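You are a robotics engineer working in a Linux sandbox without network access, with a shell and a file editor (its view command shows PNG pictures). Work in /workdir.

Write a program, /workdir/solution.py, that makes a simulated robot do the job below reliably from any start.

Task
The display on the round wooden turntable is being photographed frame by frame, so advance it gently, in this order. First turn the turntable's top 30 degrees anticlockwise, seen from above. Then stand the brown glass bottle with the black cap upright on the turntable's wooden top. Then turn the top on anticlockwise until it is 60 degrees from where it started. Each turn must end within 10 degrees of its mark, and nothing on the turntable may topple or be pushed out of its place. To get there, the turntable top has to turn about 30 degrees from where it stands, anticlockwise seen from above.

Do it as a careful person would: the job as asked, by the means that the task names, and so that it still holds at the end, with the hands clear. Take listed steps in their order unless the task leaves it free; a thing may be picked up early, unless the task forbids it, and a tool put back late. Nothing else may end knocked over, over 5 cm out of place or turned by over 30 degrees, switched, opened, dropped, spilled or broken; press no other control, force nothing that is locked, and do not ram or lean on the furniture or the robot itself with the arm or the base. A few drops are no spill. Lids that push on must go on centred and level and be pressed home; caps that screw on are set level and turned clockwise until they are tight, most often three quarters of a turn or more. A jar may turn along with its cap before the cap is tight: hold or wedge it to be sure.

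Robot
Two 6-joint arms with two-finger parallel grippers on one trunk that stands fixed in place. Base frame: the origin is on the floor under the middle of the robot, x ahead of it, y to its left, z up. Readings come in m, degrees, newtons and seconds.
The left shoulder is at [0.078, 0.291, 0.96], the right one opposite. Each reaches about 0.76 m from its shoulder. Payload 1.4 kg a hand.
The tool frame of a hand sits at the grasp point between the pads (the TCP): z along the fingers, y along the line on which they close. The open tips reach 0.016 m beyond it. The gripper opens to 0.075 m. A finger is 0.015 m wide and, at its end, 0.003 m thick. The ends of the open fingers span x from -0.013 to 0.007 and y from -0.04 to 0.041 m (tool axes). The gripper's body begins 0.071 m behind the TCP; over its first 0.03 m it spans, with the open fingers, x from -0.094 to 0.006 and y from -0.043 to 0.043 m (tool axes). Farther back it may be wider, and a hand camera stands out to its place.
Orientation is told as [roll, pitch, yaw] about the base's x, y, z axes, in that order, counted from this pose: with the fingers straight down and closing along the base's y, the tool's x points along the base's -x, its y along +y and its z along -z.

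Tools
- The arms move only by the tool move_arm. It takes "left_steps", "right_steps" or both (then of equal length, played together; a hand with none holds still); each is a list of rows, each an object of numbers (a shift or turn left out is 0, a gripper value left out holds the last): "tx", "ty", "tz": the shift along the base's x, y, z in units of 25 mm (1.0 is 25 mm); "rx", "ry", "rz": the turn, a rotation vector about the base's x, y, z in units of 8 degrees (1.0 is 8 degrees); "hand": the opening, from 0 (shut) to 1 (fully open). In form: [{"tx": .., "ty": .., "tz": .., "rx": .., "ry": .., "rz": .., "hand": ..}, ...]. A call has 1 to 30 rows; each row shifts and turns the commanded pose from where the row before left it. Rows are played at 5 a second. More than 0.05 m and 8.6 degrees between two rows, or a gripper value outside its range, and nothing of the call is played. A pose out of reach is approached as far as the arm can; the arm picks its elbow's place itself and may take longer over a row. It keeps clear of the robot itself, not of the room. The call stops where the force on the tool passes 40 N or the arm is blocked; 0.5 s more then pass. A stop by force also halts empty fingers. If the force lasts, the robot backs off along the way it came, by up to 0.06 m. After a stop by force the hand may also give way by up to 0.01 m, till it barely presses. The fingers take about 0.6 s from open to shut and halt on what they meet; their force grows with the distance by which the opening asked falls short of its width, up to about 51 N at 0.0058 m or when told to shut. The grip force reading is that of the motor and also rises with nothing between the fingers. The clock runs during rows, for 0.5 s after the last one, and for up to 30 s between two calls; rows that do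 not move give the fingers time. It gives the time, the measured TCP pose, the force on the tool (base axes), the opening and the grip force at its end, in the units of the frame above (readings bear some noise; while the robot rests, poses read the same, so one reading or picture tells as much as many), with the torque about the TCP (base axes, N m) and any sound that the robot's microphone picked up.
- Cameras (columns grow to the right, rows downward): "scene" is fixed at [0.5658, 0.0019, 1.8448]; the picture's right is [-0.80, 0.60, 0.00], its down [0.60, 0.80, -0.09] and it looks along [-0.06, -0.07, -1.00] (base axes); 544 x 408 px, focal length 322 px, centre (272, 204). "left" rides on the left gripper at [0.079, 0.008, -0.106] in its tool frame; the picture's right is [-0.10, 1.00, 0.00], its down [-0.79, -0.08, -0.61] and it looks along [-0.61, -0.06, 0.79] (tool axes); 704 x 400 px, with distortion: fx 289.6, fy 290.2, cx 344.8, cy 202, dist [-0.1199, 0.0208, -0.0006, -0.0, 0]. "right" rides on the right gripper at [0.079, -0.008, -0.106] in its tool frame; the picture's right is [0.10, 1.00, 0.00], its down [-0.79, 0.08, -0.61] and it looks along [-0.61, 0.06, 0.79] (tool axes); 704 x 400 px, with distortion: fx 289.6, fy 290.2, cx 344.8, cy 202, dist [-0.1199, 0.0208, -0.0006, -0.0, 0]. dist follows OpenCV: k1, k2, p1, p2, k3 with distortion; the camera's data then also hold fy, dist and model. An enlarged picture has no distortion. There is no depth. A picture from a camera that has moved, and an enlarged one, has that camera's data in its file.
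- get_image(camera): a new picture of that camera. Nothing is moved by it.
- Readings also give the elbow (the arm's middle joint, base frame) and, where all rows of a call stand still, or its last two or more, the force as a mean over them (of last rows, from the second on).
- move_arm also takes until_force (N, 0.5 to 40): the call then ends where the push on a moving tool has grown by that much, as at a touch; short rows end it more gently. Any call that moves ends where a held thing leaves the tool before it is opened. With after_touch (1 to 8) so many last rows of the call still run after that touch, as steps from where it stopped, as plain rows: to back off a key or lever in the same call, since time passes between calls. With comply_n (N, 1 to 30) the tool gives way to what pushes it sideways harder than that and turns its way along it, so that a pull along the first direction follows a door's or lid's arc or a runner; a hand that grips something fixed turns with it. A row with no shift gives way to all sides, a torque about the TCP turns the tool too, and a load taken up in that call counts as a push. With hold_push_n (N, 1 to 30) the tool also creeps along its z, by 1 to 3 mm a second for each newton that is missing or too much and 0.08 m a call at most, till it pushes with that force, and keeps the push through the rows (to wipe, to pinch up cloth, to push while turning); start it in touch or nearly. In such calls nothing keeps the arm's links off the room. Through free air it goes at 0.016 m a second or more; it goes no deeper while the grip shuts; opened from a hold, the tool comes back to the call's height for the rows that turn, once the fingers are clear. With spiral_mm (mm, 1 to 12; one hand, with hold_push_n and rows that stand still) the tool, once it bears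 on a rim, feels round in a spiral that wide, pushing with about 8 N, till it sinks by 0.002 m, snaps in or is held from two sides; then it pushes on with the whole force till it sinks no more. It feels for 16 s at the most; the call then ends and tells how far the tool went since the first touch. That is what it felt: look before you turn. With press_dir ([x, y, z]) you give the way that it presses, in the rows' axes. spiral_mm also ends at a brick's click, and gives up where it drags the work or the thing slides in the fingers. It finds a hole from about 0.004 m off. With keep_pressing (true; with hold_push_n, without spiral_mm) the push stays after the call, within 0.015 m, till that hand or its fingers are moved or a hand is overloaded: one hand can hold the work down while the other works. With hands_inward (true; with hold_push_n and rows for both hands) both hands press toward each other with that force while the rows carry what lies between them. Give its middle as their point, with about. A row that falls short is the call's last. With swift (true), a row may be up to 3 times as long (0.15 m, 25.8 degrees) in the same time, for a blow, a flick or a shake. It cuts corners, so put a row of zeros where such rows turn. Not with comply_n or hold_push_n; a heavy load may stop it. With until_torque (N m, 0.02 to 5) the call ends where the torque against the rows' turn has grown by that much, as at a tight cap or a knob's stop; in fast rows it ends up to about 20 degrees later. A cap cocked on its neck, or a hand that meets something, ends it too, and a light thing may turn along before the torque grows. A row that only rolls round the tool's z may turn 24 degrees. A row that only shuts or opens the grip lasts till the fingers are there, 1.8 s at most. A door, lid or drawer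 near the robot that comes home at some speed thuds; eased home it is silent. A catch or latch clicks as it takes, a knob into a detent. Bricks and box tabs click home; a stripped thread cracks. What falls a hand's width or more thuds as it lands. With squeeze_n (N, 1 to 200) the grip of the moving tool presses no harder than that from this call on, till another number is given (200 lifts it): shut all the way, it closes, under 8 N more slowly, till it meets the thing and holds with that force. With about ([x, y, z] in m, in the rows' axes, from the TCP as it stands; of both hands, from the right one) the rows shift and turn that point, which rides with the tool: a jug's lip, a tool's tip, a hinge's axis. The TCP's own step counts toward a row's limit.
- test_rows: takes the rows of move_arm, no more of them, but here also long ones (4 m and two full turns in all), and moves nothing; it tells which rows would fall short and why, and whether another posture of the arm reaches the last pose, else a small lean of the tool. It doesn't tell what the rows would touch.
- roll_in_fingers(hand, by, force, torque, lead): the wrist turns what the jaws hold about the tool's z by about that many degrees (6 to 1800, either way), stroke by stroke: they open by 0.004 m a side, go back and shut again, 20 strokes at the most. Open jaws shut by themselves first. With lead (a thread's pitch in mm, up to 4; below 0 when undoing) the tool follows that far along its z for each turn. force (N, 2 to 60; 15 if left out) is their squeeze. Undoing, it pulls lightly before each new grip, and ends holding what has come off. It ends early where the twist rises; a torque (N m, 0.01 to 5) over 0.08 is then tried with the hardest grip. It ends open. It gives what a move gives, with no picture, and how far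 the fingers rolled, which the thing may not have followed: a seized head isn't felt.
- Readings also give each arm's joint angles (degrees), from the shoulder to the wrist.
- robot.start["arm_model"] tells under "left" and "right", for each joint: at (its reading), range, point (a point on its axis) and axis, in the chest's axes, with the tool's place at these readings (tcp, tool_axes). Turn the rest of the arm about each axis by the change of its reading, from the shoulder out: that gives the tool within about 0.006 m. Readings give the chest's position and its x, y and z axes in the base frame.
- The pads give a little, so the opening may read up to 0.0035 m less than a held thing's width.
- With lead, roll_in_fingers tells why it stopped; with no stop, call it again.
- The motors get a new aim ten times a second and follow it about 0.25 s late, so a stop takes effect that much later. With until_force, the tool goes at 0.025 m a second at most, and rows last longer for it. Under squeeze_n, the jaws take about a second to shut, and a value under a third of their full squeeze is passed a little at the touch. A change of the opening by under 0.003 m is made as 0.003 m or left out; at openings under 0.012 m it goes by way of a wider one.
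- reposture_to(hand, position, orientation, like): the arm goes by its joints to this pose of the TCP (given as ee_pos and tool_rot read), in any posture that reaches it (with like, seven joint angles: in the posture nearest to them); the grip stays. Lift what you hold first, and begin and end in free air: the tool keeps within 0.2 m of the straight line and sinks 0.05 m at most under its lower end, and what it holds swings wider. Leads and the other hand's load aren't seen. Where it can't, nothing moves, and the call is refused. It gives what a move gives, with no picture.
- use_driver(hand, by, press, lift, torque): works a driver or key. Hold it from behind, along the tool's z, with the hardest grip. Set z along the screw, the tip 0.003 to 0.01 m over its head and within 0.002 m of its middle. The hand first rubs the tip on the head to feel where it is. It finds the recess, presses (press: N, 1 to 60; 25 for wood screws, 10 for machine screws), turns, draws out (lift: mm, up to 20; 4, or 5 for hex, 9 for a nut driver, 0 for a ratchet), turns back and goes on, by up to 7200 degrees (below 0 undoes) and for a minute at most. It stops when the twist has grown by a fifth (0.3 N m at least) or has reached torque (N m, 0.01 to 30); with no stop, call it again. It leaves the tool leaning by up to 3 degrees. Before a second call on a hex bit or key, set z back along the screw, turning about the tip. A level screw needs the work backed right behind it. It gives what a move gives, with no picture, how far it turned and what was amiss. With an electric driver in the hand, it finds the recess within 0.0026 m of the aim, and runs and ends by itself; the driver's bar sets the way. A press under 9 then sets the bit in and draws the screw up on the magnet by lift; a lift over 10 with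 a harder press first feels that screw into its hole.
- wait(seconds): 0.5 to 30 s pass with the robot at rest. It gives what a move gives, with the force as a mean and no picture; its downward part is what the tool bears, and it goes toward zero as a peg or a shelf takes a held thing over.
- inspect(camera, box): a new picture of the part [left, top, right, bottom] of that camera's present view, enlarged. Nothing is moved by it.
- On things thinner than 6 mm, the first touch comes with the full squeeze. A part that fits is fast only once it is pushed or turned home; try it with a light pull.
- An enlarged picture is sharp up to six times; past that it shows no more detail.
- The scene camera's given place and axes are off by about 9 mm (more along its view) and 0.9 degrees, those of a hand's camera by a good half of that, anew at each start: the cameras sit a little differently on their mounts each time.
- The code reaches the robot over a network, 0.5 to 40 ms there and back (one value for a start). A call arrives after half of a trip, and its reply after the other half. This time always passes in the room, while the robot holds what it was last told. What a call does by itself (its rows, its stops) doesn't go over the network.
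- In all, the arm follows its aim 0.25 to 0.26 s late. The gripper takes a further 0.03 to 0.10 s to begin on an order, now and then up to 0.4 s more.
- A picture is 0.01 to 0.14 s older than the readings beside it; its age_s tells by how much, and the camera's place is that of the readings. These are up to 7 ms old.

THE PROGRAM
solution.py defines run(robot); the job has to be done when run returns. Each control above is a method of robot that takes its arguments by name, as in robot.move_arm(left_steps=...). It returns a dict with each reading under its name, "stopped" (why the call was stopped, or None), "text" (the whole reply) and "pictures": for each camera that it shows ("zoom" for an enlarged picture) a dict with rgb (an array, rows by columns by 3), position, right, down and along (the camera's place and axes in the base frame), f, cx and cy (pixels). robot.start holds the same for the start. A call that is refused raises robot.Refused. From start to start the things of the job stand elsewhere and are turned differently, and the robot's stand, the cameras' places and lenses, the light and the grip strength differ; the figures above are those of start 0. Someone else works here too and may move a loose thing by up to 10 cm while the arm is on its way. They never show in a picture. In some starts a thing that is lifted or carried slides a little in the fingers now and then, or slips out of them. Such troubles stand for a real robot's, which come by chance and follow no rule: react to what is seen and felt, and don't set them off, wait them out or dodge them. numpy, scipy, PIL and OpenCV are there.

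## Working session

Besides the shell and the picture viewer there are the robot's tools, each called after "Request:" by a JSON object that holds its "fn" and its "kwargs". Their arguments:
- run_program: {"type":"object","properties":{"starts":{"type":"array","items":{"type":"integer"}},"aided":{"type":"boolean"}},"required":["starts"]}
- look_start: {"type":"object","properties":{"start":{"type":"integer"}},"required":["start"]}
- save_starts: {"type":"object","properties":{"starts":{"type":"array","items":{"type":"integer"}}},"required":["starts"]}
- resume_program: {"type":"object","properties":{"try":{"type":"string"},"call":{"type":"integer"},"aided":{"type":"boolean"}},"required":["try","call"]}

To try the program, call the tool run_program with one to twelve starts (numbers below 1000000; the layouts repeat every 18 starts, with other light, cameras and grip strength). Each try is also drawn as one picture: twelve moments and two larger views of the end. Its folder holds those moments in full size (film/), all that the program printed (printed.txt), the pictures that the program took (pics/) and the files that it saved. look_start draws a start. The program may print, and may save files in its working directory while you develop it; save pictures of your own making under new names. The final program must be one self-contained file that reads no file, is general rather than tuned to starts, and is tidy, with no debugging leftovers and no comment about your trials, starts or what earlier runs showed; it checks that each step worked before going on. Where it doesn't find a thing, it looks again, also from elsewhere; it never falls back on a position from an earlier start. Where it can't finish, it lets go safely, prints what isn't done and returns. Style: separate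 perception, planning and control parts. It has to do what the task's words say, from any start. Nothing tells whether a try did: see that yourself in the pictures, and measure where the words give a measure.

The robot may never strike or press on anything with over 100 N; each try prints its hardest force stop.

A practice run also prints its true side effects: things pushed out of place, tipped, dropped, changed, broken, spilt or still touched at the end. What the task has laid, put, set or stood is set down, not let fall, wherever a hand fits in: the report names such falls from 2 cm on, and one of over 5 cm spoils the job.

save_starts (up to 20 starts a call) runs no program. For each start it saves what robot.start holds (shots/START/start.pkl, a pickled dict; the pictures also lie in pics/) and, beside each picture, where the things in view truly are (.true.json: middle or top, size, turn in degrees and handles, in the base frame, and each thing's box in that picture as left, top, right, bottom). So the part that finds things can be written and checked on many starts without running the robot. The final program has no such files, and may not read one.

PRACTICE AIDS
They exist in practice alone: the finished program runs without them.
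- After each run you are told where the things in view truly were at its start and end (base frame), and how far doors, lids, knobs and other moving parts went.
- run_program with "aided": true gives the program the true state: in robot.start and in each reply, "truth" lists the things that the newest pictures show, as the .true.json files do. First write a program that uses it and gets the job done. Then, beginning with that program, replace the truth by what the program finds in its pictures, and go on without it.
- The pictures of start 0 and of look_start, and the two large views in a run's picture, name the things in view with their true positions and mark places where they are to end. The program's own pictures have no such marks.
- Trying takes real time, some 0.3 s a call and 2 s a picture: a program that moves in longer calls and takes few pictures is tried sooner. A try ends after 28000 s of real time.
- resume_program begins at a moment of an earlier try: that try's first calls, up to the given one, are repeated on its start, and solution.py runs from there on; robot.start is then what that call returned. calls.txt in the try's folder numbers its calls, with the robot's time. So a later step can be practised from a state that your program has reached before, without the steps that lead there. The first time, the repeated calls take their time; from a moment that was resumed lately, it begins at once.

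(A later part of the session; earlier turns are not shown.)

Request:
{"fn": "run_program", "kwargs": {"starts": [132,133,134,135,136,137]}}

```text
start 132: the program ran to its end; ended at 183 s after 114 calls; force stops 0; side effects: none; picture: runs/043_start132/film.png
truly, at the start (base frame, m): turntable top middle [0.712, -0.019, 0.767], turned to 155.0 degrees (shut 0.0, open 360.0); lemon fragrance bottle middle [0.434, 0.136, 0.79], turned 14.0 degrees; fragrance bottle cap middle [0.434, 0.136, 0.836], turned 14.0 degrees; probe cover middle [0.459, 0.399, 0.942], turned 170.0 degrees; number four scale power button middle [0.389, -0.388, 0.761], slid to -0.0 (shut 0.0, open 0.001); glass measuring jug middle [0.468, 0.313, 0.811], turned -14.0 degrees; candle wick middle [0.473, 0.31, 0.805], turned 112.0 degrees; number two thermometer middle [0.478, 0.337, 0.852], turned 170.0 degrees; number four scale tare button middle [0.389, -0.323, 0.761], slid to -0.0 (shut 0.0, open 0.001); glass measuring jug middle [0.46, -0.561, 0.811], turned 54.0 degrees; number four scale middle [0.457, -0.355, 0.75], turned -90.0 degrees; laminated work mat middle [0.475, -0.443, 0.74], turned -91.0 degrees; number two cork trivet middle [0.496, 0.321, 0.745], turned -80.0 degrees; checked cloth middle [0.219, -0.515, 0.682], its own corners [[0.302, -0.648, 0.587], [0.294, -0.372, 0.589], [0.199, -0.394, 0.552], [0.214, -0.646, 0.557]], 24% lying open; number four cork trivet middle [0.478, -0.535, 0.745], turned 20.0 degrees; number two scale power button middle [0.378, 0.469, 0.761], slid to -0.0 (shut 0.0, open 0.001)
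truly, at the end (base frame, m): turntable top middle [0.712, -0.019, 0.767], turned to 213.2 degrees (shut 0.0, open 360.0); lemon fragrance bottle middle [0.577, -0.093, 0.826], turned 6.0 degrees; probe cover middle [0.459, 0.399, 0.942], turned 170.0 degrees; number two scale power button middle [0.378, 0.469, 0.761], slid to -0.0 (shut 0.0, open 0.001); number two scale tare button middle [0.38, 0.534, 0.761], slid to -0.0 (shut 0.0, open 0.001); checked cloth middle [0.219, -0.515, 0.682], its own corners [[0.302, -0.648, 0.587], [0.294, -0.372, 0.589], [0.199, -0.394, 0.552], [0.214, -0.646, 0.557]], 24% lying open; number four scale power button middle [0.389, -0.388, 0.761], slid to -0.0 (shut 0.0, open 0.001); number four thermometer middle [0.495, -0.564, 0.851], turned -38.0 degrees; glass measuring jug middle [0.46, -0.561, 0.811], turned 54.0 degrees; candle wick middle [0.465, -0.552, 0.798], turned 123.0 degrees; number four scale tare button middle [0.389, -0.323, 0.761], slid to -0.0 (shut 0.0, open 0.001); number two scale middle [0.447, 0.499, 0.75], turned -92.0 degrees; number four cork trivet middle [0.478, -0.535, 0.745], turned 20.0 degrees; number four scale middle [0.457, -0.355, 0.75], turned -90.0 degrees; laminated work mat middle [0.475, -0.443, 0.74], turned -91.0 degrees; glass measuring jug middle [0.468, 0.313, 0.811], turned -14.0 degrees
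truly, parts that move: turntable top turns from 0 (shut) to 360 (open) degrees: 155 at the start, 155 to 213.2 on the way, 213.2 at the end; number four scale power button slides from 0 (shut) to 1 (open) mm: -0 at the start, -0 to -0 on the way, -0 at the end; number four scale tare button slides from 0 (shut) to 1 (open) mm: -0 at the start, -0 to -0 on the way, -0 at the end; number two scale power button slides from 0 (shut) to 1 (open) mm: -0 at the start, -0 to -0 on the way, -0 at the end; number two scale tare button slides from 0 (shut) to 1 (open) mm: -0 at the start, -0 to -0 on the way, -0 at the end; spray trigger turns from 0 (shut) to 22 (open) degrees: -0 at the start, -0 to -0 on the way, -0 at the end
This step is begun anew: the bottle has slid down in the fingers
Done: the top stands at 58.0 degrees with the bottle on it.

start 133: the program ran to its end; ended at 137 s after 84 calls; force stops 0; side effects: none; picture: runs/043_start133/film.png
truly, at the start (base frame, m): turntable top middle [0.662, -0.069, 0.767], turned to 155.0 degrees (shut 0.0, open 360.0); lemon fragrance bottle middle [0.43, -0.089, 0.79], turned 57.0 degrees; fragrance bottle cap middle [0.43, -0.089, 0.836], turned 57.0 degrees; candle wick middle [0.423, 0.26, 0.805], turned 112.0 degrees; number two thermometer middle [0.428, 0.287, 0.852], turned 170.0 degrees; glass measuring jug middle [0.418, 0.263, 0.811], turned -14.0 degrees; probe cover middle [0.409, 0.349, 0.942], turned 170.0 degrees; dropper cap middle [0.564, -0.06, 0.855], turned -67.0 degrees; number two cork trivet middle [0.446, 0.271, 0.745], turned -80.0 degrees; dye bottle middle [0.564, -0.06, 0.82], turned -67.0 degrees; number four scale tare button middle [0.339, -0.373, 0.761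], slid to -0.0 (shut 0.0, open 0.001); dropper cap middle [0.609, 0.034, 0.855], turned -130.0 degrees; dropper cap middle [0.625, -0.15, 0.855], turned -39.0 degrees; dye bottle middle [0.609, 0.034, 0.82], turned -130.0 degrees; wax leaf middle [0.621, -0.088, 0.815], turned 145.0 degrees; dye bottle middle [0.625, -0.15, 0.82], turned -39.0 degrees
truly, at the end (base frame, m): turntable top middle [0.662, -0.069, 0.767], turned to 214.6 degrees (shut 0.0, open 360.0); lemon fragrance bottle middle [0.532, -0.143, 0.826], turned 66.0 degrees; wooden turntable top [0.662, -0.069, 0.776], turned 35.0 degrees; probe cover middle [0.409, 0.349, 0.942], turned 170.0 degrees; number four scale power button middle [0.339, -0.438, 0.761], slid to -0.0 (shut 0.0, open 0.001); number two scale power button middle [0.328, 0.419, 0.761], slid to -0.0 (shut 0.0, open 0.001); number four scale tare button middle [0.339, -0.373, 0.761], slid to -0.0 (shut 0.0, open 0.001); glass measuring jug middle [0.41, -0.611, 0.811], turned 54.0 degrees; checked cloth middle [0.169, -0.565, 0.682], its own corners [[0.252, -0.698, 0.587], [0.244, -0.422, 0.589], [0.149, -0.444, 0.552], [0.164, -0.696, 0.557]], 24% lying open; number two scale middle [0.397, 0.449, 0.75], turned -92.0 degrees; number four scale middle [0.407, -0.405, 0.75], turned -90.0 degrees; laminated work mat middle [0.425, -0.493, 0.74], turned -91.0 degrees; number four cork trivet middle [0.428, -0.585, 0.745], turned 20.0 degrees; laminated work mat middle [0.442, 0.37, 0.74], turned -90.0 degrees; glass measuring jug middle [0.418, 0.263, 0.811], turned -14.0 degrees; number two thermometer middle [0.428, 0.287, 0.852], turned 170.0 degrees
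truly, parts that move: turntable top turns from 0 (shut) to 360 (open) degrees: 155 at the start, 155 to 214.6 on the way, 214.6 at the end; number four scale tare button slides from 0 (shut) to 1 (open) mm: -0 at the start, -0 to -0 on the way, -0 at the end; number two scale tare button slides from 0 (shut) to 1 (open) mm: -0 at the start, -0 to -0 on the way, -0 at the end; number two scale power button slides from 0 (shut) to 1 (open) mm: -0 at the start, -0 to -0 on the way, -0 at the end; number four scale power button slides from 0 (shut) to 1 (open) mm: -0 at the start, -0 to -0 on the way, -0 at the end; spray trigger turns from 0 (shut) to 22 (open) degrees: -0 at the start, -0 to -0 on the way, -0 at the end
Done: the top stands at 59.5 degrees with the bottle on it.

start 134: the program ran to its end; ended at 138 s after 77 calls; force stops 0; side effects: none; picture: runs/043_start134/film.png
truly, at the start (base frame, m): turntable top middle [0.762, -0.069, 0.767], turned to 155.0 degrees (shut 0.0, open 360.0); lemon fragrance bottle middle [0.529, 0.053, 0.79], turned -52.0 degrees; wooden turntable top [0.762, -0.069, 0.776], turned -25.0 degrees; probe cover middle [0.509, 0.349, 0.942], turned 170.0 degrees; fragrance bottle cap middle [0.529, 0.053, 0.836], turned -52.0 degrees; candle wick middle [0.523, 0.26, 0.805], turned 112.0 degrees; glass measuring jug middle [0.518, 0.263, 0.811], turned -14.0 degrees; number two thermometer middle [0.528, 0.287, 0.852], turned 170.0 degrees; number four scale tare button middle [0.439, -0.373, 0.761], slid to -0.0 (shut 0.0, open 0.001); number two scale power button middle [0.428, 0.419, 0.761], slid to -0.0 (shut 0.0, open 0.001); number two cork trivet middle [0.546, 0.271, 0.745], turned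 -80.0 degrees; dropper cap middle [0.664, -0.06, 0.855], turned -67.0 degrees; number four scale power button middle [0.439, -0.438, 0.761], slid to -0.0 (shut 0.0, open 0.001); dye bottle middle [0.664, -0.06, 0.82], turned -67.0 degrees; number four scale middle [0.507, -0.405, 0.75], turned -90.0 degrees; laminated work mat middle [0.542, 0.37, 0.74], turned -90.0 degrees
truly, at the end (base frame, m): turntable top middle [0.762, -0.069, 0.767], turned to 214.2 degrees (shut 0.0, open 360.0); lemon fragrance bottle middle [0.734, -0.219, 0.826], turned -13.0 degrees; wooden turntable top [0.762, -0.069, 0.776], turned 34.0 degrees; checked cloth middle [0.269, -0.565, 0.682], its own corners [[0.352, -0.698, 0.587], [0.344, -0.422, 0.589], [0.249, -0.444, 0.552], [0.264, -0.696, 0.557]], 24% lying open; number two scale tare button middle [0.43, 0.484, 0.761], slid to -0.0 (shut 0.0, open 0.001); probe cover middle [0.509, 0.349, 0.942], turned 170.0 degrees; number two scale power button middle [0.428, 0.419, 0.761], slid to -0.0 (shut 0.0, open 0.001); number four scale power button middle [0.439, -0.438, 0.761], slid to -0.0 (shut 0.0, open 0.001); rose candle middle [0.435, 0.655, 0.786], turned -155.0 degrees; number four scale tare button middle [0.439, -0.373, 0.761], slid to -0.0 (shut 0.0, open 0.001); number four thermometer middle [0.545, -0.614, 0.851], turned -38.0 degrees; glass measuring jug middle [0.51, -0.611, 0.811], turned 54.0 degrees; number two scale middle [0.497, 0.449, 0.75], turned -92.0 degrees; number four scale middle [0.507, -0.405, 0.75], turned -90.0 degrees
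truly, parts that move: turntable top turns from 0 (shut) to 360 (open) degrees: 155 at the start, 155 to 214.4 on the way, 214.2 at the end; number four scale tare button slides from 0 (shut) to 1 (open) mm: -0 at the start, -0 to -0 on the way, -0 at the end; number two scale power button slides from 0 (shut) to 1 (open) mm: -0 at the start, -0 to -0 on the way, -0 at the end; number four scale power button slides from 0 (shut) to 1 (open) mm: -0 at the start, -0 to -0 on the way, -0 at the end; number two scale tare button slides from 0 (shut) to 1 (open) mm: -0 at the start, -0 to -0 on the way, -0 at the end; spray trigger turns from 0 (shut) to 22 (open) degrees: -0 at the start, -0 to -0 on the way, -0 at the end
Done: the top stands at 59.0 degrees with the bottle on it.

start 135: the program ran to its end; ended at 176 s after 104 calls; force stops 0; side effects: none; picture: runs/043_start135/film.png
truly, at the start (base frame, m): turntable top middle [0.762, -0.069, 0.767], turned to 155.0 degrees (shut 0.0, open 360.0); lemon fragrance bottle middle [0.421, 0.082, 0.79], turned 146.0 degrees; wooden turntable top [0.762, -0.069, 0.776], turned -25.0 degrees; fragrance bottle cap middle [0.421, 0.082, 0.836], turned 146.0 degrees; probe cover middle [0.509, 0.349, 0.942], turned 170.0 degrees; candle wick middle [0.523, 0.26, 0.805], turned 112.0 degrees; glass measuring jug middle [0.518, 0.264, 0.811], turned -14.0 degrees; number two thermometer middle [0.528, 0.287, 0.852], turned 170.0 degrees; number four scale tare button middle [0.44, -0.373, 0.761], slid to -0.0 (shut 0.0, open 0.001); number two cork trivet middle [0.546, 0.271, 0.745], turned -80.0 degrees; number two scale power button middle [0.428, 0.419, 0.761], slid to -0.0 (shut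 0.0, open 0.001); number four scale power button middle [0.44, -0.438, 0.761], slid to -0.0 (shut 0.0, open 0.001); dropper cap middle [0.664, -0.059, 0.855], turned -67.0 degrees; number four scale middle [0.508, -0.405, 0.75], turned -90.0 degrees; laminated work mat middle [0.542, 0.37, 0.74], turned -90.0 degrees; dye bottle middle [0.664, -0.059, 0.82], turned -67.0 degrees
truly, at the end (base frame, m): turntable top middle [0.762, -0.069, 0.767], turned to 214.0 degrees (shut 0.0, open 360.0); lemon fragrance bottle middle [0.714, -0.219, 0.826], turned 149.0 degrees; probe cover middle [0.509, 0.349, 0.942], turned 170.0 degrees; number two scale tare button middle [0.429, 0.484, 0.761], slid to -0.0 (shut 0.0, open 0.001); number two scale power button middle [0.428, 0.419, 0.761], slid to -0.0 (shut 0.0, open 0.001); checked cloth middle [0.269, -0.565, 0.682], its own corners [[0.352, -0.698, 0.587], [0.344, -0.422, 0.589], [0.249, -0.444, 0.552], [0.264, -0.696, 0.557]], 24% lying open; number four scale power button middle [0.44, -0.438, 0.761], slid to -0.0 (shut 0.0, open 0.001); number four scale tare button middle [0.44, -0.373, 0.761], slid to -0.0 (shut 0.0, open 0.001); rose candle middle [0.435, 0.655, 0.786], turned -155.0 degrees; number two scale middle [0.497, 0.45, 0.75], turned -91.0 degrees; number four thermometer middle [0.546, -0.613, 0.851], turned -38.0 degrees; glass measuring jug middle [0.511, -0.611, 0.811], turned 54.0 degrees; number four scale middle [0.508, -0.405, 0.75], turned -90.0 degrees; laminated work mat middle [0.525, -0.493, 0.74], turned -91.0 degrees
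truly, parts that move: turntable top turns from 0 (shut) to 360 (open) degrees: 155 at the start, 155 to 214.3 on the way, 214 at the end; number four scale tare button slides from 0 (shut) to 1 (open) mm: -0 at the start, -0 to -0 on the way, -0 at the end; number two scale power button slides from 0 (shut) to 1 (open) mm: -0 at the start, -0 to -0 on the way, -0 at the end; number four scale power button slides from 0 (shut) to 1 (open) mm: -0 at the start, -0 to -0 on the way, -0 at the end; number two scale tare button slides from 0 (shut) to 1 (open) mm: -0 at the start, -0 to -0 on the way, -0 at the end; spray trigger turns from 0 (shut) to 22 (open) degrees: -0 at the start, -0 to -0 on the way, -0 at the end
This step is begun anew: the right arm was stopped: stopped in row 10 (right hand): the held thing left the tool; the commanded pose is now the measured one
Done: the top stands at 59.0 degrees with the bottle on it.

start 136: the program ran to its end; ended at 127 s after 73 calls; force stops 0; side effects: none; picture: runs/043_start136/film.png
truly, at the start (base frame, m): turntable top middle [0.712, -0.119, 0.767], turned to 155.0 degrees (shut 0.0, open 360.0); lemon fragrance bottle middle [0.38, -0.073, 0.79], turned -68.0 degrees; wooden turntable top [0.712, -0.119, 0.776], turned -25.0 degrees; fragrance bottle cap middle [0.38, -0.073, 0.836], turned -68.0 degrees; probe cover middle [0.459, 0.299, 0.942], turned 170.0 degrees; candle wick middle [0.473, 0.21, 0.805], turned 112.0 degrees; glass measuring jug middle [0.468, 0.213, 0.811], turned -14.0 degrees; number two thermometer middle [0.478, 0.237, 0.852], turned 170.0 degrees; number four scale tare button middle [0.389, -0.423, 0.761], slid to -0.0 (shut 0.0, open 0.001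); number two cork trivet middle [0.496, 0.221, 0.745], turned -80.0 degrees; number two scale power button middle [0.378, 0.369, 0.761], slid to -0.0 (shut 0.0, open 0.001); dropper cap middle [0.614, -0.11, 0.855], turned -67.0 degrees; number four scale power button middle [0.389, -0.488, 0.761], slid to -0.0 (shut 0.0, open 0.001); number four scale middle [0.457, -0.455, 0.75], turned -90.0 degrees; dye bottle middle [0.614, -0.11, 0.82], turned -67.0 degrees; laminated work mat middle [0.492, 0.32, 0.74], turned -90.0 degrees
truly, at the end (base frame, m): turntable top middle [0.712, -0.119, 0.767], turned to 217.2 degrees (shut 0.0, open 360.0); lemon fragrance bottle middle [0.576, -0.193, 0.826], turned -66.0 degrees; number two scale tare button middle [0.38, 0.434, 0.761], slid to -0.0 (shut 0.0, open 0.001); rose candle middle [0.385, 0.605, 0.786], turned -155.0 degrees; number four scale power button middle [0.389, -0.488, 0.761], slid to -0.0 (shut 0.0, open 0.001); number four scale tare button middle [0.389, -0.423, 0.761], slid to -0.0 (shut 0.0, open 0.001); probe cover middle [0.459, 0.299, 0.942], turned 170.0 degrees; number two scale power button middle [0.378, 0.369, 0.761], slid to -0.0 (shut 0.0, open 0.001); checked cloth middle [0.219, -0.615, 0.682], its own corners [[0.302, -0.748, 0.587], [0.294, -0.472, 0.589], [0.199, -0.494, 0.552], [0.214, -0.746, 0.557]], 24% lying open; number four thermometer middle [0.495, -0.664, 0.851], turned -38.0 degrees; number four scale middle [0.457, -0.455, 0.75], turned -90.0 degrees; number two scale middle [0.447, 0.399, 0.75], turned -92.0 degrees; glass measuring jug middle [0.46, -0.661, 0.811], turned 54.0 degrees; tealight middle [0.45, 0.58, 0.751], turned 180.0 degrees; laminated work mat middle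 [0.475, -0.543, 0.74], turned -91.0 degrees; probe cover middle [0.546, -0.703, 0.941], turned -38.0 degrees
truly, parts that move: turntable top turns from 0 (shut) to 360 (open) degrees: 155 at the start, 155 to 217.4 on the way, 217.2 at the end; number four scale tare button slides from 0 (shut) to 1 (open) mm: -0 at the start, -0 to -0 on the way, -0 at the end; number two scale power button slides from 0 (shut) to 1 (open) mm: -0 at the start, -0 to -0 on the way, -0 at the end; number four scale power button slides from 0 (shut) to 1 (open) mm: -0 at the start, -0 to -0 on the way, -0 at the end; number two scale tare button slides from 0 (shut) to 1 (open) mm: -0 at the start, -0 to -0 on the way, -0 at the end; spray trigger turns from 0 (shut) to 22 (open) degrees: -0 at the start, -0 to -0 on the way, -0 at the end
Done: the top stands at 62.0 degrees with the bottle on it.

start 137: the program ran to its end; ended at 137 s after 83 calls; force stops 0; side effects: none; picture: runs/043_start137/film.png
truly, at the start (base frame, m): turntable top middle [0.662, -0.069, 0.767], turned to 155.0 degrees (shut 0.0, open 360.0); lemon fragrance bottle middle [0.38, -0.025, 0.79], turned -48.0 degrees; fragrance bottle cap middle [0.38, -0.025, 0.836], turned -48.0 degrees; number four scale power button middle [0.339, -0.438, 0.761], slid to -0.0 (shut 0.0, open 0.001); number four scale tare button middle [0.339, -0.373, 0.761], slid to -0.0 (shut 0.0, open 0.001); candle wick middle [0.423, 0.26, 0.805], turned 112.0 degrees; number four thermometer middle [0.445, -0.614, 0.851], turned -38.0 degrees; number two thermometer middle [0.428, 0.287, 0.852], turned 170.0 degrees; glass measuring jug middle [0.418, 0.263, 0.811], turned -14.0 degrees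; number four scale middle [0.407, -0.405, 0.75], turned -90.0 degrees; glass measuring jug middle [0.41, -0.611, 0.811], turned 54.0 degrees; probe cover middle [0.409, 0.349, 0.942], turned 170.0 degrees; laminated work mat middle [0.425, -0.493, 0.74], turned -91.0 degrees; number four cork trivet middle [0.428, -0.585, 0.745], turned 20.0 degrees; probe cover middle [0.496, -0.653, 0.941], turned -38.0 degrees; number two cork trivet middle [0.446, 0.271, 0.745], turned -80.0 degrees
truly, at the end (base frame, m): turntable top middle [0.662, -0.069, 0.767], turned to 217.1 degrees (shut 0.0, open 360.0); lemon fragrance bottle middle [0.527, -0.146, 0.826], turned -30.0 degrees; wooden turntable top [0.662, -0.069, 0.776], turned 37.0 degrees; number four scale power button middle [0.339, -0.438, 0.761], slid to -0.0 (shut 0.0, open 0.001); number two scale power button middle [0.328, 0.419, 0.761], slid to -0.0 (shut 0.0, open 0.001); number four scale tare button middle [0.339, -0.373, 0.761], slid to -0.0 (shut 0.0, open 0.001); glass measuring jug middle [0.41, -0.611, 0.811], turned 54.0 degrees; checked cloth middle [0.169, -0.565, 0.682], its own corners [[0.252, -0.698, 0.587], [0.244, -0.422, 0.589], [0.149, -0.444, 0.552], [0.164, -0.696, 0.557]], 24% lying open; number two scale middle [0.397, 0.449, 0.75], turned -92.0 degrees; number four scale middle [0.407, -0.405, 0.75], turned -90.0 degrees; laminated work mat middle [0.425, -0.493, 0.74], turned -91.0 degrees; number four cork trivet middle [0.428, -0.585, 0.745], turned 20.0 degrees; laminated work mat middle [0.442, 0.37, 0.74], turned -90.0 degrees; glass measuring jug middle [0.418, 0.263, 0.811], turned -14.0 degrees; number two thermometer middle [0.428, 0.287, 0.852], turned 170.0 degrees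; candle wick middle [0.423, 0.26, 0.805], turned 112.0 degrees
truly, parts that move: turntable top turns from 0 (shut) to 360 (open) degrees: 155 at the start, 155 to 217.1 on the way, 217.1 at the end; number four scale power button slides from 0 (shut) to 1 (open) mm: -0 at the start, -0 to -0 on the way, -0 at the end; number four scale tare button slides from 0 (shut) to 1 (open) mm: -0 at the start, -0 to -0 on the way, -0 at the end; number two scale tare button slides from 0 (shut) to 1 (open) mm: -0 at the start, -0 to -0 on the way, -0 at the end; number two scale power button slides from 0 (shut) to 1 (open) mm: -0 at the start, -0 to -0 on the way, -0 at the end; spray trigger turns from 0 (shut) to 22 (open) degrees: -0 at the start, -0 to -0 on the way, -0 at the end
Done: the top stands at 62.0 degrees with the bottle on it.
```

View /workdir/runs/043_start135/film.png

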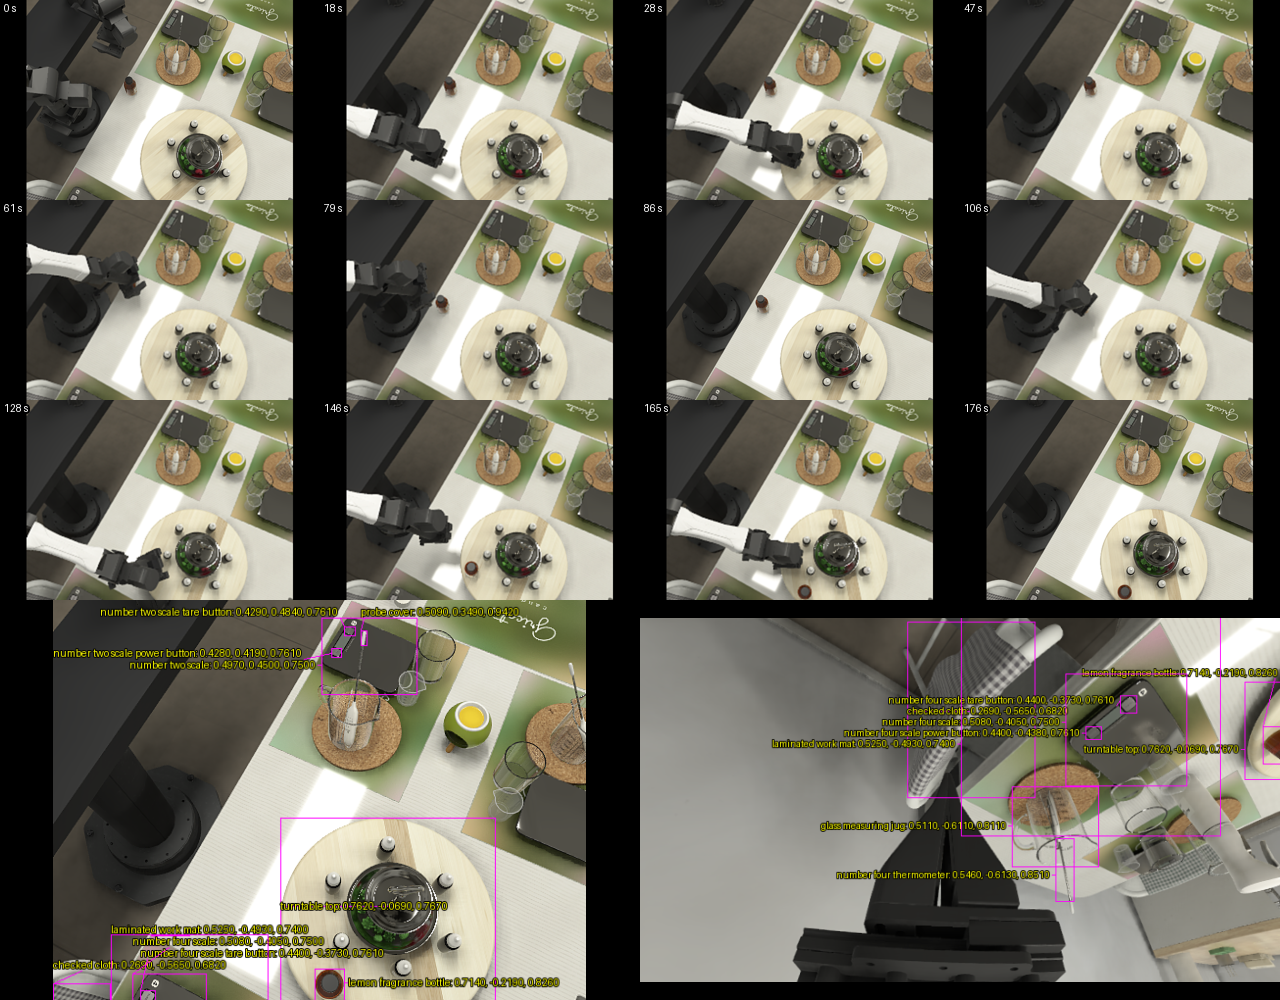

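Request:
{"fn": "run_program", "kwargs": {"starts": [138,139,140,141,142,143]}}

```text
start 138: the program ran to its end; ended at 138 s after 82 calls; force stops 0; side effects: none; picture: runs/044_start138/film.png
truly, at the start (base frame, m): turntable top middle [0.712, -0.069, 0.767], turned to 155.0 degrees (shut 0.0, open 360.0); lemon fragrance bottle middle [0.403, 0.08, 0.79], turned 154.0 degrees; fragrance bottle cap middle [0.403, 0.08, 0.836], turned 154.0 degrees; probe cover middle [0.459, 0.349, 0.942], turned 170.0 degrees; glass measuring jug middle [0.468, 0.263, 0.811], turned -14.0 degrees; candle wick middle [0.473, 0.26, 0.805], turned 112.0 degrees; number two thermometer middle [0.478, 0.287, 0.852], turned 170.0 degrees; dropper cap middle [0.614, -0.06, 0.855], turned -67.0 degrees; number four scale tare button middle [0.389, -0.373, 0.761], slid to -0.0 (shut 0.0, open 0.001); number two cork trivet middle [0.496, 0.271, 0.745], turned -80.0 degrees; dye bottle middle [0.614, -0.06, 0.82], turned -67.0 degrees; number two scale power button middle [0.378, 0.419, 0.761], slid to -0.0 (shut 0.0, open 0.001); dropper cap middle [0.675, -0.15, 0.855], turned -39.0 degrees; number four scale power button middle [0.389, -0.438, 0.761], slid to -0.0 (shut 0.0, open 0.001); number four scale middle [0.457, -0.405, 0.75], turned -90.0 degrees; laminated work mat middle [0.492, 0.37, 0.74], turned -90.0 degrees
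truly, at the end (base frame, m): turntable top middle [0.712, -0.069, 0.767], turned to 216.7 degrees (shut 0.0, open 360.0); lemon fragrance bottle middle [0.578, -0.143, 0.826], turned 144.0 degrees; probe cover middle [0.459, 0.349, 0.942], turned 170.0 degrees; number two scale tare button middle [0.38, 0.484, 0.761], slid to -0.0 (shut 0.0, open 0.001); number two scale power button middle [0.378, 0.419, 0.761], slid to -0.0 (shut 0.0, open 0.001); number four scale power button middle [0.389, -0.438, 0.761], slid to -0.0 (shut 0.0, open 0.001); number four scale tare button middle [0.389, -0.373, 0.761], slid to -0.0 (shut 0.0, open 0.001); checked cloth middle [0.219, -0.565, 0.682], its own corners [[0.302, -0.698, 0.587], [0.294, -0.422, 0.589], [0.199, -0.444, 0.552], [0.214, -0.696, 0.557]], 24% lying open; rose candle middle [0.385, 0.655, 0.786], turned -155.0 degrees; number four thermometer middle [0.495, -0.614, 0.851], turned -38.0 degrees; number two scale middle [0.447, 0.449, 0.75], turned -92.0 degrees; glass measuring jug middle [0.46, -0.611, 0.811], turned 54.0 degrees; number four scale middle [0.457, -0.405, 0.75], turned -90.0 degrees; laminated work mat middle [0.475, -0.493, 0.74], turned -91.0 degrees; tealight middle [0.45, 0.63, 0.751], turned 180.0 degrees; probe cover middle [0.546, -0.653, 0.941], turned -38.0 degrees
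truly, parts that move: turntable top turns from 0 (shut) to 360 (open) degrees: 155 at the start, 154.9 to 216.7 on the way, 216.7 at the end; number four scale tare button slides from 0 (shut) to 1 (open) mm: -0 at the start, -0 to -0 on the way, -0 at the end; number two scale power button slides from 0 (shut) to 1 (open) mm: -0 at the start, -0 to -0 on the way, -0 at the end; number four scale power button slides from 0 (shut) to 1 (open) mm: -0 at the start, -0 to -0 on the way, -0 at the end; number two scale tare button slides from 0 (shut) to 1 (open) mm: -0 at the start, -0 to -0 on the way, -0 at the end; spray trigger turns from 0 (shut) to 22 (open) degrees: -0 at the start, -0 to -0 on the way, -0 at the end
Done: the top stands at 61.5 degrees with the bottle on it.

start 139: the program ran to its end; ended at 139 s after 81 calls; force stops 0; side effects: none; picture: runs/044_start139/film.png
truly, at the start (base frame, m): turntable top middle [0.762, -0.019, 0.767], turned to 155.0 degrees (shut 0.0, open 360.0); lemon fragrance bottle middle [0.411, 0.034, 0.79], turned -157.0 degrees; wooden turntable top [0.762, -0.019, 0.776], turned -25.0 degrees; fragrance bottle cap middle [0.411, 0.034, 0.836], turned -157.0 degrees; probe cover middle [0.509, 0.399, 0.942], turned 170.0 degrees; candle wick middle [0.523, 0.31, 0.805], turned 112.0 degrees; glass measuring jug middle [0.518, 0.313, 0.811], turned -14.0 degrees; number two thermometer middle [0.528, 0.337, 0.852], turned 170.0 degrees; number two cork trivet middle [0.546, 0.321, 0.745], turned -80.0 degrees; number four scale tare button middle [0.439, -0.323, 0.761], slid to -0.0 (shut 0.0, open 0.001); number two scale power button middle [0.428, 0.469, 0.761], slid to -0.0 (shut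 0.0, open 0.001); dropper cap middle [0.664, -0.01, 0.855], turned -67.0 degrees; number four scale power button middle [0.439, -0.388, 0.761], slid to -0.0 (shut 0.0, open 0.001); laminated work mat middle [0.542, 0.42, 0.74], turned -90.0 degrees; dye bottle middle [0.664, -0.01, 0.82], turned -67.0 degrees; number four scale middle [0.507, -0.355, 0.75], turned -90.0 degrees
truly, at the end (base frame, m): turntable top middle [0.762, -0.019, 0.767], turned to 213.7 degrees (shut 0.0, open 360.0); lemon fragrance bottle middle [0.689, -0.152, 0.826], turned -138.0 degrees; checked cloth middle [0.269, -0.515, 0.682], its own corners [[0.352, -0.648, 0.587], [0.344, -0.372, 0.589], [0.249, -0.394, 0.552], [0.264, -0.646, 0.557]], 24% lying open; probe cover middle [0.509, 0.399, 0.942], turned 170.0 degrees; number two scale power button middle [0.428, 0.469, 0.761], slid to -0.0 (shut 0.0, open 0.001); number two scale tare button middle [0.43, 0.534, 0.761], slid to -0.0 (shut 0.0, open 0.001); number four scale power button middle [0.439, -0.388, 0.761], slid to -0.0 (shut 0.0, open 0.001); number four scale tare button middle [0.439, -0.323, 0.761], slid to -0.0 (shut 0.0, open 0.001); number four thermometer middle [0.545, -0.564, 0.851], turned -38.0 degrees; glass measuring jug middle [0.51, -0.561, 0.811], turned 54.0 degrees; candle wick middle [0.515, -0.552, 0.798], turned 123.0 degrees; rose candle middle [0.435, 0.705, 0.786], turned -155.0 degrees; number two scale middle [0.497, 0.499, 0.75], turned -92.0 degrees; probe cover middle [0.596, -0.603, 0.941], turned -38.0 degrees; number four scale middle [0.507, -0.355, 0.75], turned -90.0 degrees
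truly, parts that move: turntable top turns from 0 (shut) to 360 (open) degrees: 155 at the start, 155 to 214.3 on the way, 213.7 at the end; number four scale tare button slides from 0 (shut) to 1 (open) mm: -0 at the start, -0 to -0 on the way, -0 at the end; number two scale power button slides from 0 (shut) to 1 (open) mm: -0 at the start, -0 to -0 on the way, -0 at the end; number four scale power button slides from 0 (shut) to 1 (open) mm: -0 at the start, -0 to -0 on the way, -0 at the end; number two scale tare button slides from 0 (shut) to 1 (open) mm: -0 at the start, -0 to -0 on the way, -0 at the end; spray trigger turns from 0 (shut) to 22 (open) degrees: -0 at the start, -0 to -0 on the way, -0 at the end
Done: the top stands at 58.5 degrees with the bottle on it.

start 140: the program ran to its end; ended at 131 s after 75 calls; force stops 0; side effects: none; picture: runs/044_start140/film.png
truly, at the start (base frame, m): turntable top middle [0.662, -0.069, 0.767], turned to 155.0 degrees (shut 0.0, open 360.0); lemon fragrance bottle middle [0.333, -0.044, 0.79], turned 60.0 degrees; wooden turntable top [0.662, -0.069, 0.776], turned -25.0 degrees; fragrance bottle cap middle [0.333, -0.044, 0.836], turned 60.0 degrees; probe cover middle [0.409, 0.349, 0.942], turned 170.0 degrees; number two thermometer middle [0.428, 0.287, 0.852], turned 170.0 degrees; candle wick middle [0.423, 0.26, 0.805], turned 112.0 degrees; glass measuring jug middle [0.418, 0.263, 0.811], turned -14.0 degrees; dropper cap middle [0.564, -0.06, 0.855], turned -67.0 degrees; number two cork trivet middle [0.446, 0.271, 0.745], turned -80.0 degrees; dye bottle middle [0.564, -0.06, 0.82], turned -67.0 degrees; number four scale tare button middle [0.339, -0.373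, 0.761], slid to -0.0 (shut 0.0, open 0.001); dropper cap middle [0.625, -0.15, 0.855], turned -39.0 degrees; dropper cap middle [0.609, 0.034, 0.855], turned -130.0 degrees; wax leaf middle [0.621, -0.088, 0.815], turned 145.0 degrees; wax succulent middle [0.621, -0.058, 0.819], turned -116.0 degrees
truly, at the end (base frame, m): turntable top middle [0.662, -0.069, 0.767], turned to 216.5 degrees (shut 0.0, open 360.0); lemon fragrance bottle middle [0.533, -0.148, 0.826], turned 44.0 degrees; probe cover middle [0.409, 0.349, 0.942], turned 170.0 degrees; number two scale tare button middle [0.33, 0.484, 0.761], slid to -0.0 (shut 0.0, open 0.001); number two scale power button middle [0.328, 0.419, 0.761], slid to -0.0 (shut 0.0, open 0.001); number four scale power button middle [0.339, -0.438, 0.761], slid to -0.0 (shut 0.0, open 0.001); rose candle middle [0.335, 0.655, 0.786], turned -155.0 degrees; number four scale tare button middle [0.339, -0.373, 0.761], slid to -0.0 (shut 0.0, open 0.001); number two scale middle [0.397, 0.449, 0.75], turned -92.0 degrees; checked cloth middle [0.169, -0.565, 0.682], its own corners [[0.252, -0.698, 0.587], [0.244, -0.422, 0.589], [0.149, -0.444, 0.552], [0.164, -0.696, 0.557]], 24% lying open; number four thermometer middle [0.445, -0.614, 0.851], turned -38.0 degrees; glass measuring jug middle [0.41, -0.611, 0.811], turned 54.0 degrees; candle wick middle [0.415, -0.602, 0.798], turned 123.0 degrees; probe cover middle [0.496, -0.653, 0.941], turned -38.0 degrees; tealight middle [0.4, 0.63, 0.751], turned 180.0 degrees; number four scale middle [0.407, -0.405, 0.75], turned -90.0 degrees
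truly, parts that move: turntable top turns from 0 (shut) to 360 (open) degrees: 155 at the start, 155 to 216.5 on the way, 216.5 at the end; number four scale tare button slides from 0 (shut) to 1 (open) mm: -0 at the start, -0 to -0 on the way, -0 at the end; number two scale tare button slides from 0 (shut) to 1 (open) mm: -0 at the start, -0 to -0 on the way, -0 at the end; number two scale power button slides from 0 (shut) to 1 (open) mm: -0 at the start, -0 to -0 on the way, -0 at the end; number four scale power button slides from 0 (shut) to 1 (open) mm: -0 at the start, -0 to -0 on the way, -0 at the end; spray trigger turns from 0 (shut) to 22 (open) degrees: -0 at the start, -0 to -0 on the way, -0 at the end
Done: the top stands at 61.5 degrees with the bottle on it.

start 141: the program ran to its end; ended at 135 s after 76 calls; force stops 0; side effects: none; picture: runs/044_start141/film.png
truly, at the start (base frame, m): turntable top middle [0.712, -0.069, 0.767], turned to 155.0 degrees (shut 0.0, open 360.0); lemon fragrance bottle middle [0.403, 0.013, 0.79], turned 10.0 degrees; wooden turntable top [0.712, -0.069, 0.776], turned -25.0 degrees; probe cover middle [0.459, 0.349, 0.942], turned 170.0 degrees; glass measuring jug middle [0.468, 0.263, 0.811], turned -14.0 degrees; number two thermometer middle [0.478, 0.287, 0.852], turned 170.0 degrees; candle wick middle [0.473, 0.26, 0.805], turned 112.0 degrees; fragrance bottle cap middle [0.403, 0.013, 0.836], turned 10.0 degrees; number two cork trivet middle [0.496, 0.271, 0.745], turned -80.0 degrees; number two scale power button middle [0.378, 0.419, 0.761], slid to -0.0 (shut 0.0, open 0.001); laminated work mat middle [0.492, 0.37, 0.74], turned -90.0 degrees; number four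 scale tare button middle [0.389, -0.373, 0.761], slid to -0.0 (shut 0.0, open 0.001); dropper cap middle [0.614, -0.06, 0.855], turned -67.0 degrees; number two scale middle [0.447, 0.449, 0.75], turned -92.0 degrees; plastic beaker middle [0.561, 0.394, 0.772], turned -5.0 degrees; dye bottle middle [0.614, -0.06, 0.82], turned -67.0 degrees
truly, at the end (base frame, m): turntable top middle [0.712, -0.069, 0.767], turned to 216.8 degrees (shut 0.0, open 360.0); lemon fragrance bottle middle [0.581, -0.145, 0.826], turned 19.0 degrees; probe cover middle [0.459, 0.349, 0.942], turned 170.0 degrees; number two scale tare button middle [0.38, 0.484, 0.761], slid to -0.0 (shut 0.0, open 0.001); number two scale power button middle [0.378, 0.419, 0.761], slid to -0.0 (shut 0.0, open 0.001); number four scale power button middle [0.389, -0.438, 0.761], slid to -0.0 (shut 0.0, open 0.001); checked cloth middle [0.219, -0.565, 0.682], its own corners [[0.302, -0.698, 0.587], [0.294, -0.422, 0.589], [0.199, -0.444, 0.552], [0.214, -0.696, 0.557]], 24% lying open; number four scale tare button middle [0.389, -0.373, 0.761], slid to -0.0 (shut 0.0, open 0.001); rose candle middle [0.385, 0.655, 0.786], turned -155.0 degrees; number two scale middle [0.447, 0.449, 0.75], turned -92.0 degrees; number four thermometer middle [0.495, -0.614, 0.851], turned -38.0 degrees; glass measuring jug middle [0.46, -0.611, 0.811], turned 54.0 degrees; number four scale middle [0.457, -0.405, 0.75], turned -90.0 degrees; probe cover middle [0.546, -0.653, 0.941], turned -38.0 degrees; tealight middle [0.45, 0.63, 0.751], turned 180.0 degrees; laminated work mat middle [0.475, -0.493, 0.74], turned -91.0 degrees
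truly, parts that move: turntable top turns from 0 (shut) to 360 (open) degrees: 155 at the start, 155 to 216.8 on the way, 216.8 at the end; number two scale power button slides from 0 (shut) to 1 (open) mm: -0 at the start, -0 to -0 on the way, -0 at the end; number four scale tare button slides from 0 (shut) to 1 (open) mm: -0 at the start, -0 to -0 on the way, -0 at the end; number two scale tare button slides from 0 (shut) to 1 (open) mm: -0 at the start, -0 to -0 on the way, -0 at the end; number four scale power button slides from 0 (shut) to 1 (open) mm: -0 at the start, -0 to -0 on the way, -0 at the end; spray trigger turns from 0 (shut) to 22 (open) degrees: -0 at the start, -0 to -0 on the way, -0 at the end
Done: the top stands at 61.5 degrees with the bottle on it.

start 142: the program ran to its end; ended at 140 s after 81 calls; force stops 0; side effects: none; picture: runs/044_start142/film.png
truly, at the start (base frame, m): turntable top middle [0.762, -0.069, 0.767], turned to 155.0 degrees (shut 0.0, open 360.0); lemon fragrance bottle middle [0.42, 0.012, 0.79], turned 2.0 degrees; wooden turntable top [0.762, -0.069, 0.776], turned -25.0 degrees; fragrance bottle cap middle [0.42, 0.012, 0.836], turned 2.0 degrees; probe cover middle [0.509, 0.349, 0.942], turned 170.0 degrees; candle wick middle [0.523, 0.26, 0.805], turned 112.0 degrees; glass measuring jug middle [0.518, 0.263, 0.811], turned -14.0 degrees; number two thermometer middle [0.528, 0.287, 0.852], turned 170.0 degrees; number two cork trivet middle [0.546, 0.271, 0.745], turned -80.0 degrees; number two scale power button middle [0.428, 0.419, 0.761], slid to -0.0 (shut 0.0, open 0.001); laminated work mat middle [0.542, 0.37, 0.74], turned -90.0 degrees; number four scale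 tare button middle [0.439, -0.373, 0.761], slid to -0.0 (shut 0.0, open 0.001); number two scale tare button middle [0.43, 0.484, 0.761], slid to -0.0 (shut 0.0, open 0.001); number two scale middle [0.497, 0.449, 0.75], turned -92.0 degrees; dropper cap middle [0.664, -0.06, 0.855], turned -67.0 degrees; plastic beaker middle [0.611, 0.394, 0.772], turned -5.0 degrees
truly, at the end (base frame, m): turntable top middle [0.762, -0.069, 0.767], turned to 214.9 degrees (shut 0.0, open 360.0); lemon fragrance bottle middle [0.738, -0.219, 0.826], turned 32.0 degrees; checked cloth middle [0.269, -0.565, 0.682], its own corners [[0.352, -0.698, 0.587], [0.344, -0.422, 0.589], [0.249, -0.444, 0.552], [0.264, -0.696, 0.557]], 24% lying open; number two scale tare button middle [0.43, 0.484, 0.761], slid to -0.0 (shut 0.0, open 0.001); probe cover middle [0.509, 0.349, 0.942], turned 170.0 degrees; number two scale power button middle [0.428, 0.419, 0.761], slid to -0.0 (shut 0.0, open 0.001); number four scale power button middle [0.439, -0.438, 0.761], slid to -0.0 (shut 0.0, open 0.001); number four scale tare button middle [0.439, -0.373, 0.761], slid to -0.0 (shut 0.0, open 0.001); rose candle middle [0.435, 0.655, 0.786], turned -155.0 degrees; number two scale middle [0.497, 0.449, 0.75], turned -92.0 degrees; number four thermometer middle [0.545, -0.614, 0.851], turned -38.0 degrees; glass measuring jug middle [0.51, -0.611, 0.811], turned 54.0 degrees; number four scale middle [0.507, -0.405, 0.75], turned -90.0 degrees
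truly, parts that move: turntable top turns from 0 (shut) to 360 (open) degrees: 155 at the start, 155 to 215.6 on the way, 214.9 at the end; number two scale power button slides from 0 (shut) to 1 (open) mm: -0 at the start, -0 to -0 on the way, -0 at the end; number four scale tare button slides from 0 (shut) to 1 (open) mm: -0 at the start, -0 to -0 on the way, -0 at the end; number two scale tare button slides from 0 (shut) to 1 (open) mm: -0 at the start, -0 to -0 on the way, -0 at the end; number four scale power button slides from 0 (shut) to 1 (open) mm: -0 at the start, -0 to -0 on the way, -0 at the end; spray trigger turns from 0 (shut) to 22 (open) degrees: -0 at the start, -0 to -0 on the way, -0 at the end
Done: the top stands at 60.0 degrees with the bottle on it.

start 143: the program ran to its end; ended at 127 s after 76 calls; force stops 0; side effects: none; picture: runs/044_start143/film.png
truly, at the start (base frame, m): turntable top middle [0.662, -0.119, 0.767], turned to 155.0 degrees (shut 0.0, open 360.0); lemon fragrance bottle middle [0.35, -0.113, 0.79], turned -64.0 degrees; fragrance bottle cap middle [0.35, -0.113, 0.836], turned -64.0 degrees; probe cover middle [0.409, 0.299, 0.942], turned 170.0 degrees; number two thermometer middle [0.428, 0.237, 0.852], turned 170.0 degrees; glass measuring jug middle [0.418, 0.213, 0.811], turned -14.0 degrees; candle wick middle [0.423, 0.21, 0.805], turned 112.0 degrees; dropper cap middle [0.564, -0.11, 0.855], turned -67.0 degrees; dye bottle middle [0.564, -0.11, 0.82], turned -67.0 degrees; number two cork trivet middle [0.446, 0.221, 0.745], turned -80.0 degrees; dropper cap middle [0.625, -0.2, 0.855], turned -39.0 degrees; wax leaf middle [0.621, -0.138, 0.815], turned 145.0 degrees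; wax succulent middle [0.621, -0.108, 0.819], turned -116.0 degrees; dye bottle middle [0.625, -0.2, 0.82], turned -39.0 degrees; number four scale tare button middle [0.339, -0.423, 0.761], slid to -0.0 (shut 0.0, open 0.001); wax succulent middle [0.633, -0.125, 0.817], turned -50.0 degrees
truly, at the end (base frame, m): turntable top middle [0.662, -0.119, 0.767], turned to 217.3 degrees (shut 0.0, open 360.0); lemon fragrance bottle middle [0.531, -0.203, 0.826], turned -60.0 degrees; probe cover middle [0.409, 0.299, 0.942], turned 170.0 degrees; number two scale tare button middle [0.33, 0.434, 0.761], slid to -0.0 (shut 0.0, open 0.001); number four scale power button middle [0.339, -0.488, 0.761], slid to -0.0 (shut 0.0, open 0.001); rose candle middle [0.335, 0.605, 0.786], turned -155.0 degrees; number four scale tare button middle [0.339, -0.423, 0.761], slid to -0.0 (shut 0.0, open 0.001); number two scale power button middle [0.328, 0.369, 0.761], slid to -0.0 (shut 0.0, open 0.001); number two scale middle [0.397, 0.399, 0.75], turned -92.0 degrees; number four thermometer middle [0.445, -0.664, 0.851], turned -38.0 degrees; checked cloth middle [0.169, -0.615, 0.682], its own corners [[0.252, -0.748, 0.587], [0.244, -0.472, 0.589], [0.149, -0.494, 0.552], [0.164, -0.746, 0.557]], 24% lying open; number four scale middle [0.407, -0.455, 0.75], turned -90.0 degrees; glass measuring jug middle [0.41, -0.661, 0.811], turned 54.0 degrees; tealight middle [0.4, 0.58, 0.751], turned 180.0 degrees; laminated work mat middle [0.425, -0.543, 0.74], turned -91.0 degrees; number four cork trivet middle [0.428, -0.635, 0.745], turned 20.0 degrees
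truly, parts that move: turntable top turns from 0 (shut) to 360 (open) degrees: 155 at the start, 155 to 217.5 on the way, 217.3 at the end; number four scale tare button slides from 0 (shut) to 1 (open) mm: -0 at the start, -0 to -0 on the way, -0 at the end; number two scale tare button slides from 0 (shut) to 1 (open) mm: -0 at the start, -0 to -0 on the way, -0 at the end; number four scale power button slides from 0 (shut) to 1 (open) mm: -0 at the start, -0 to -0 on the way, -0 at the end; number two scale power button slides from 0 (shut) to 1 (open) mm: -0 at the start, -0 to -0 on the way, -0 at the end; spray trigger turns from 0 (shut) to 22 (open) degrees: -0 at the start, -0 to -0 on the way, -0 at the end
Done: the top stands at 62.5 degrees with the bottle on it.
```

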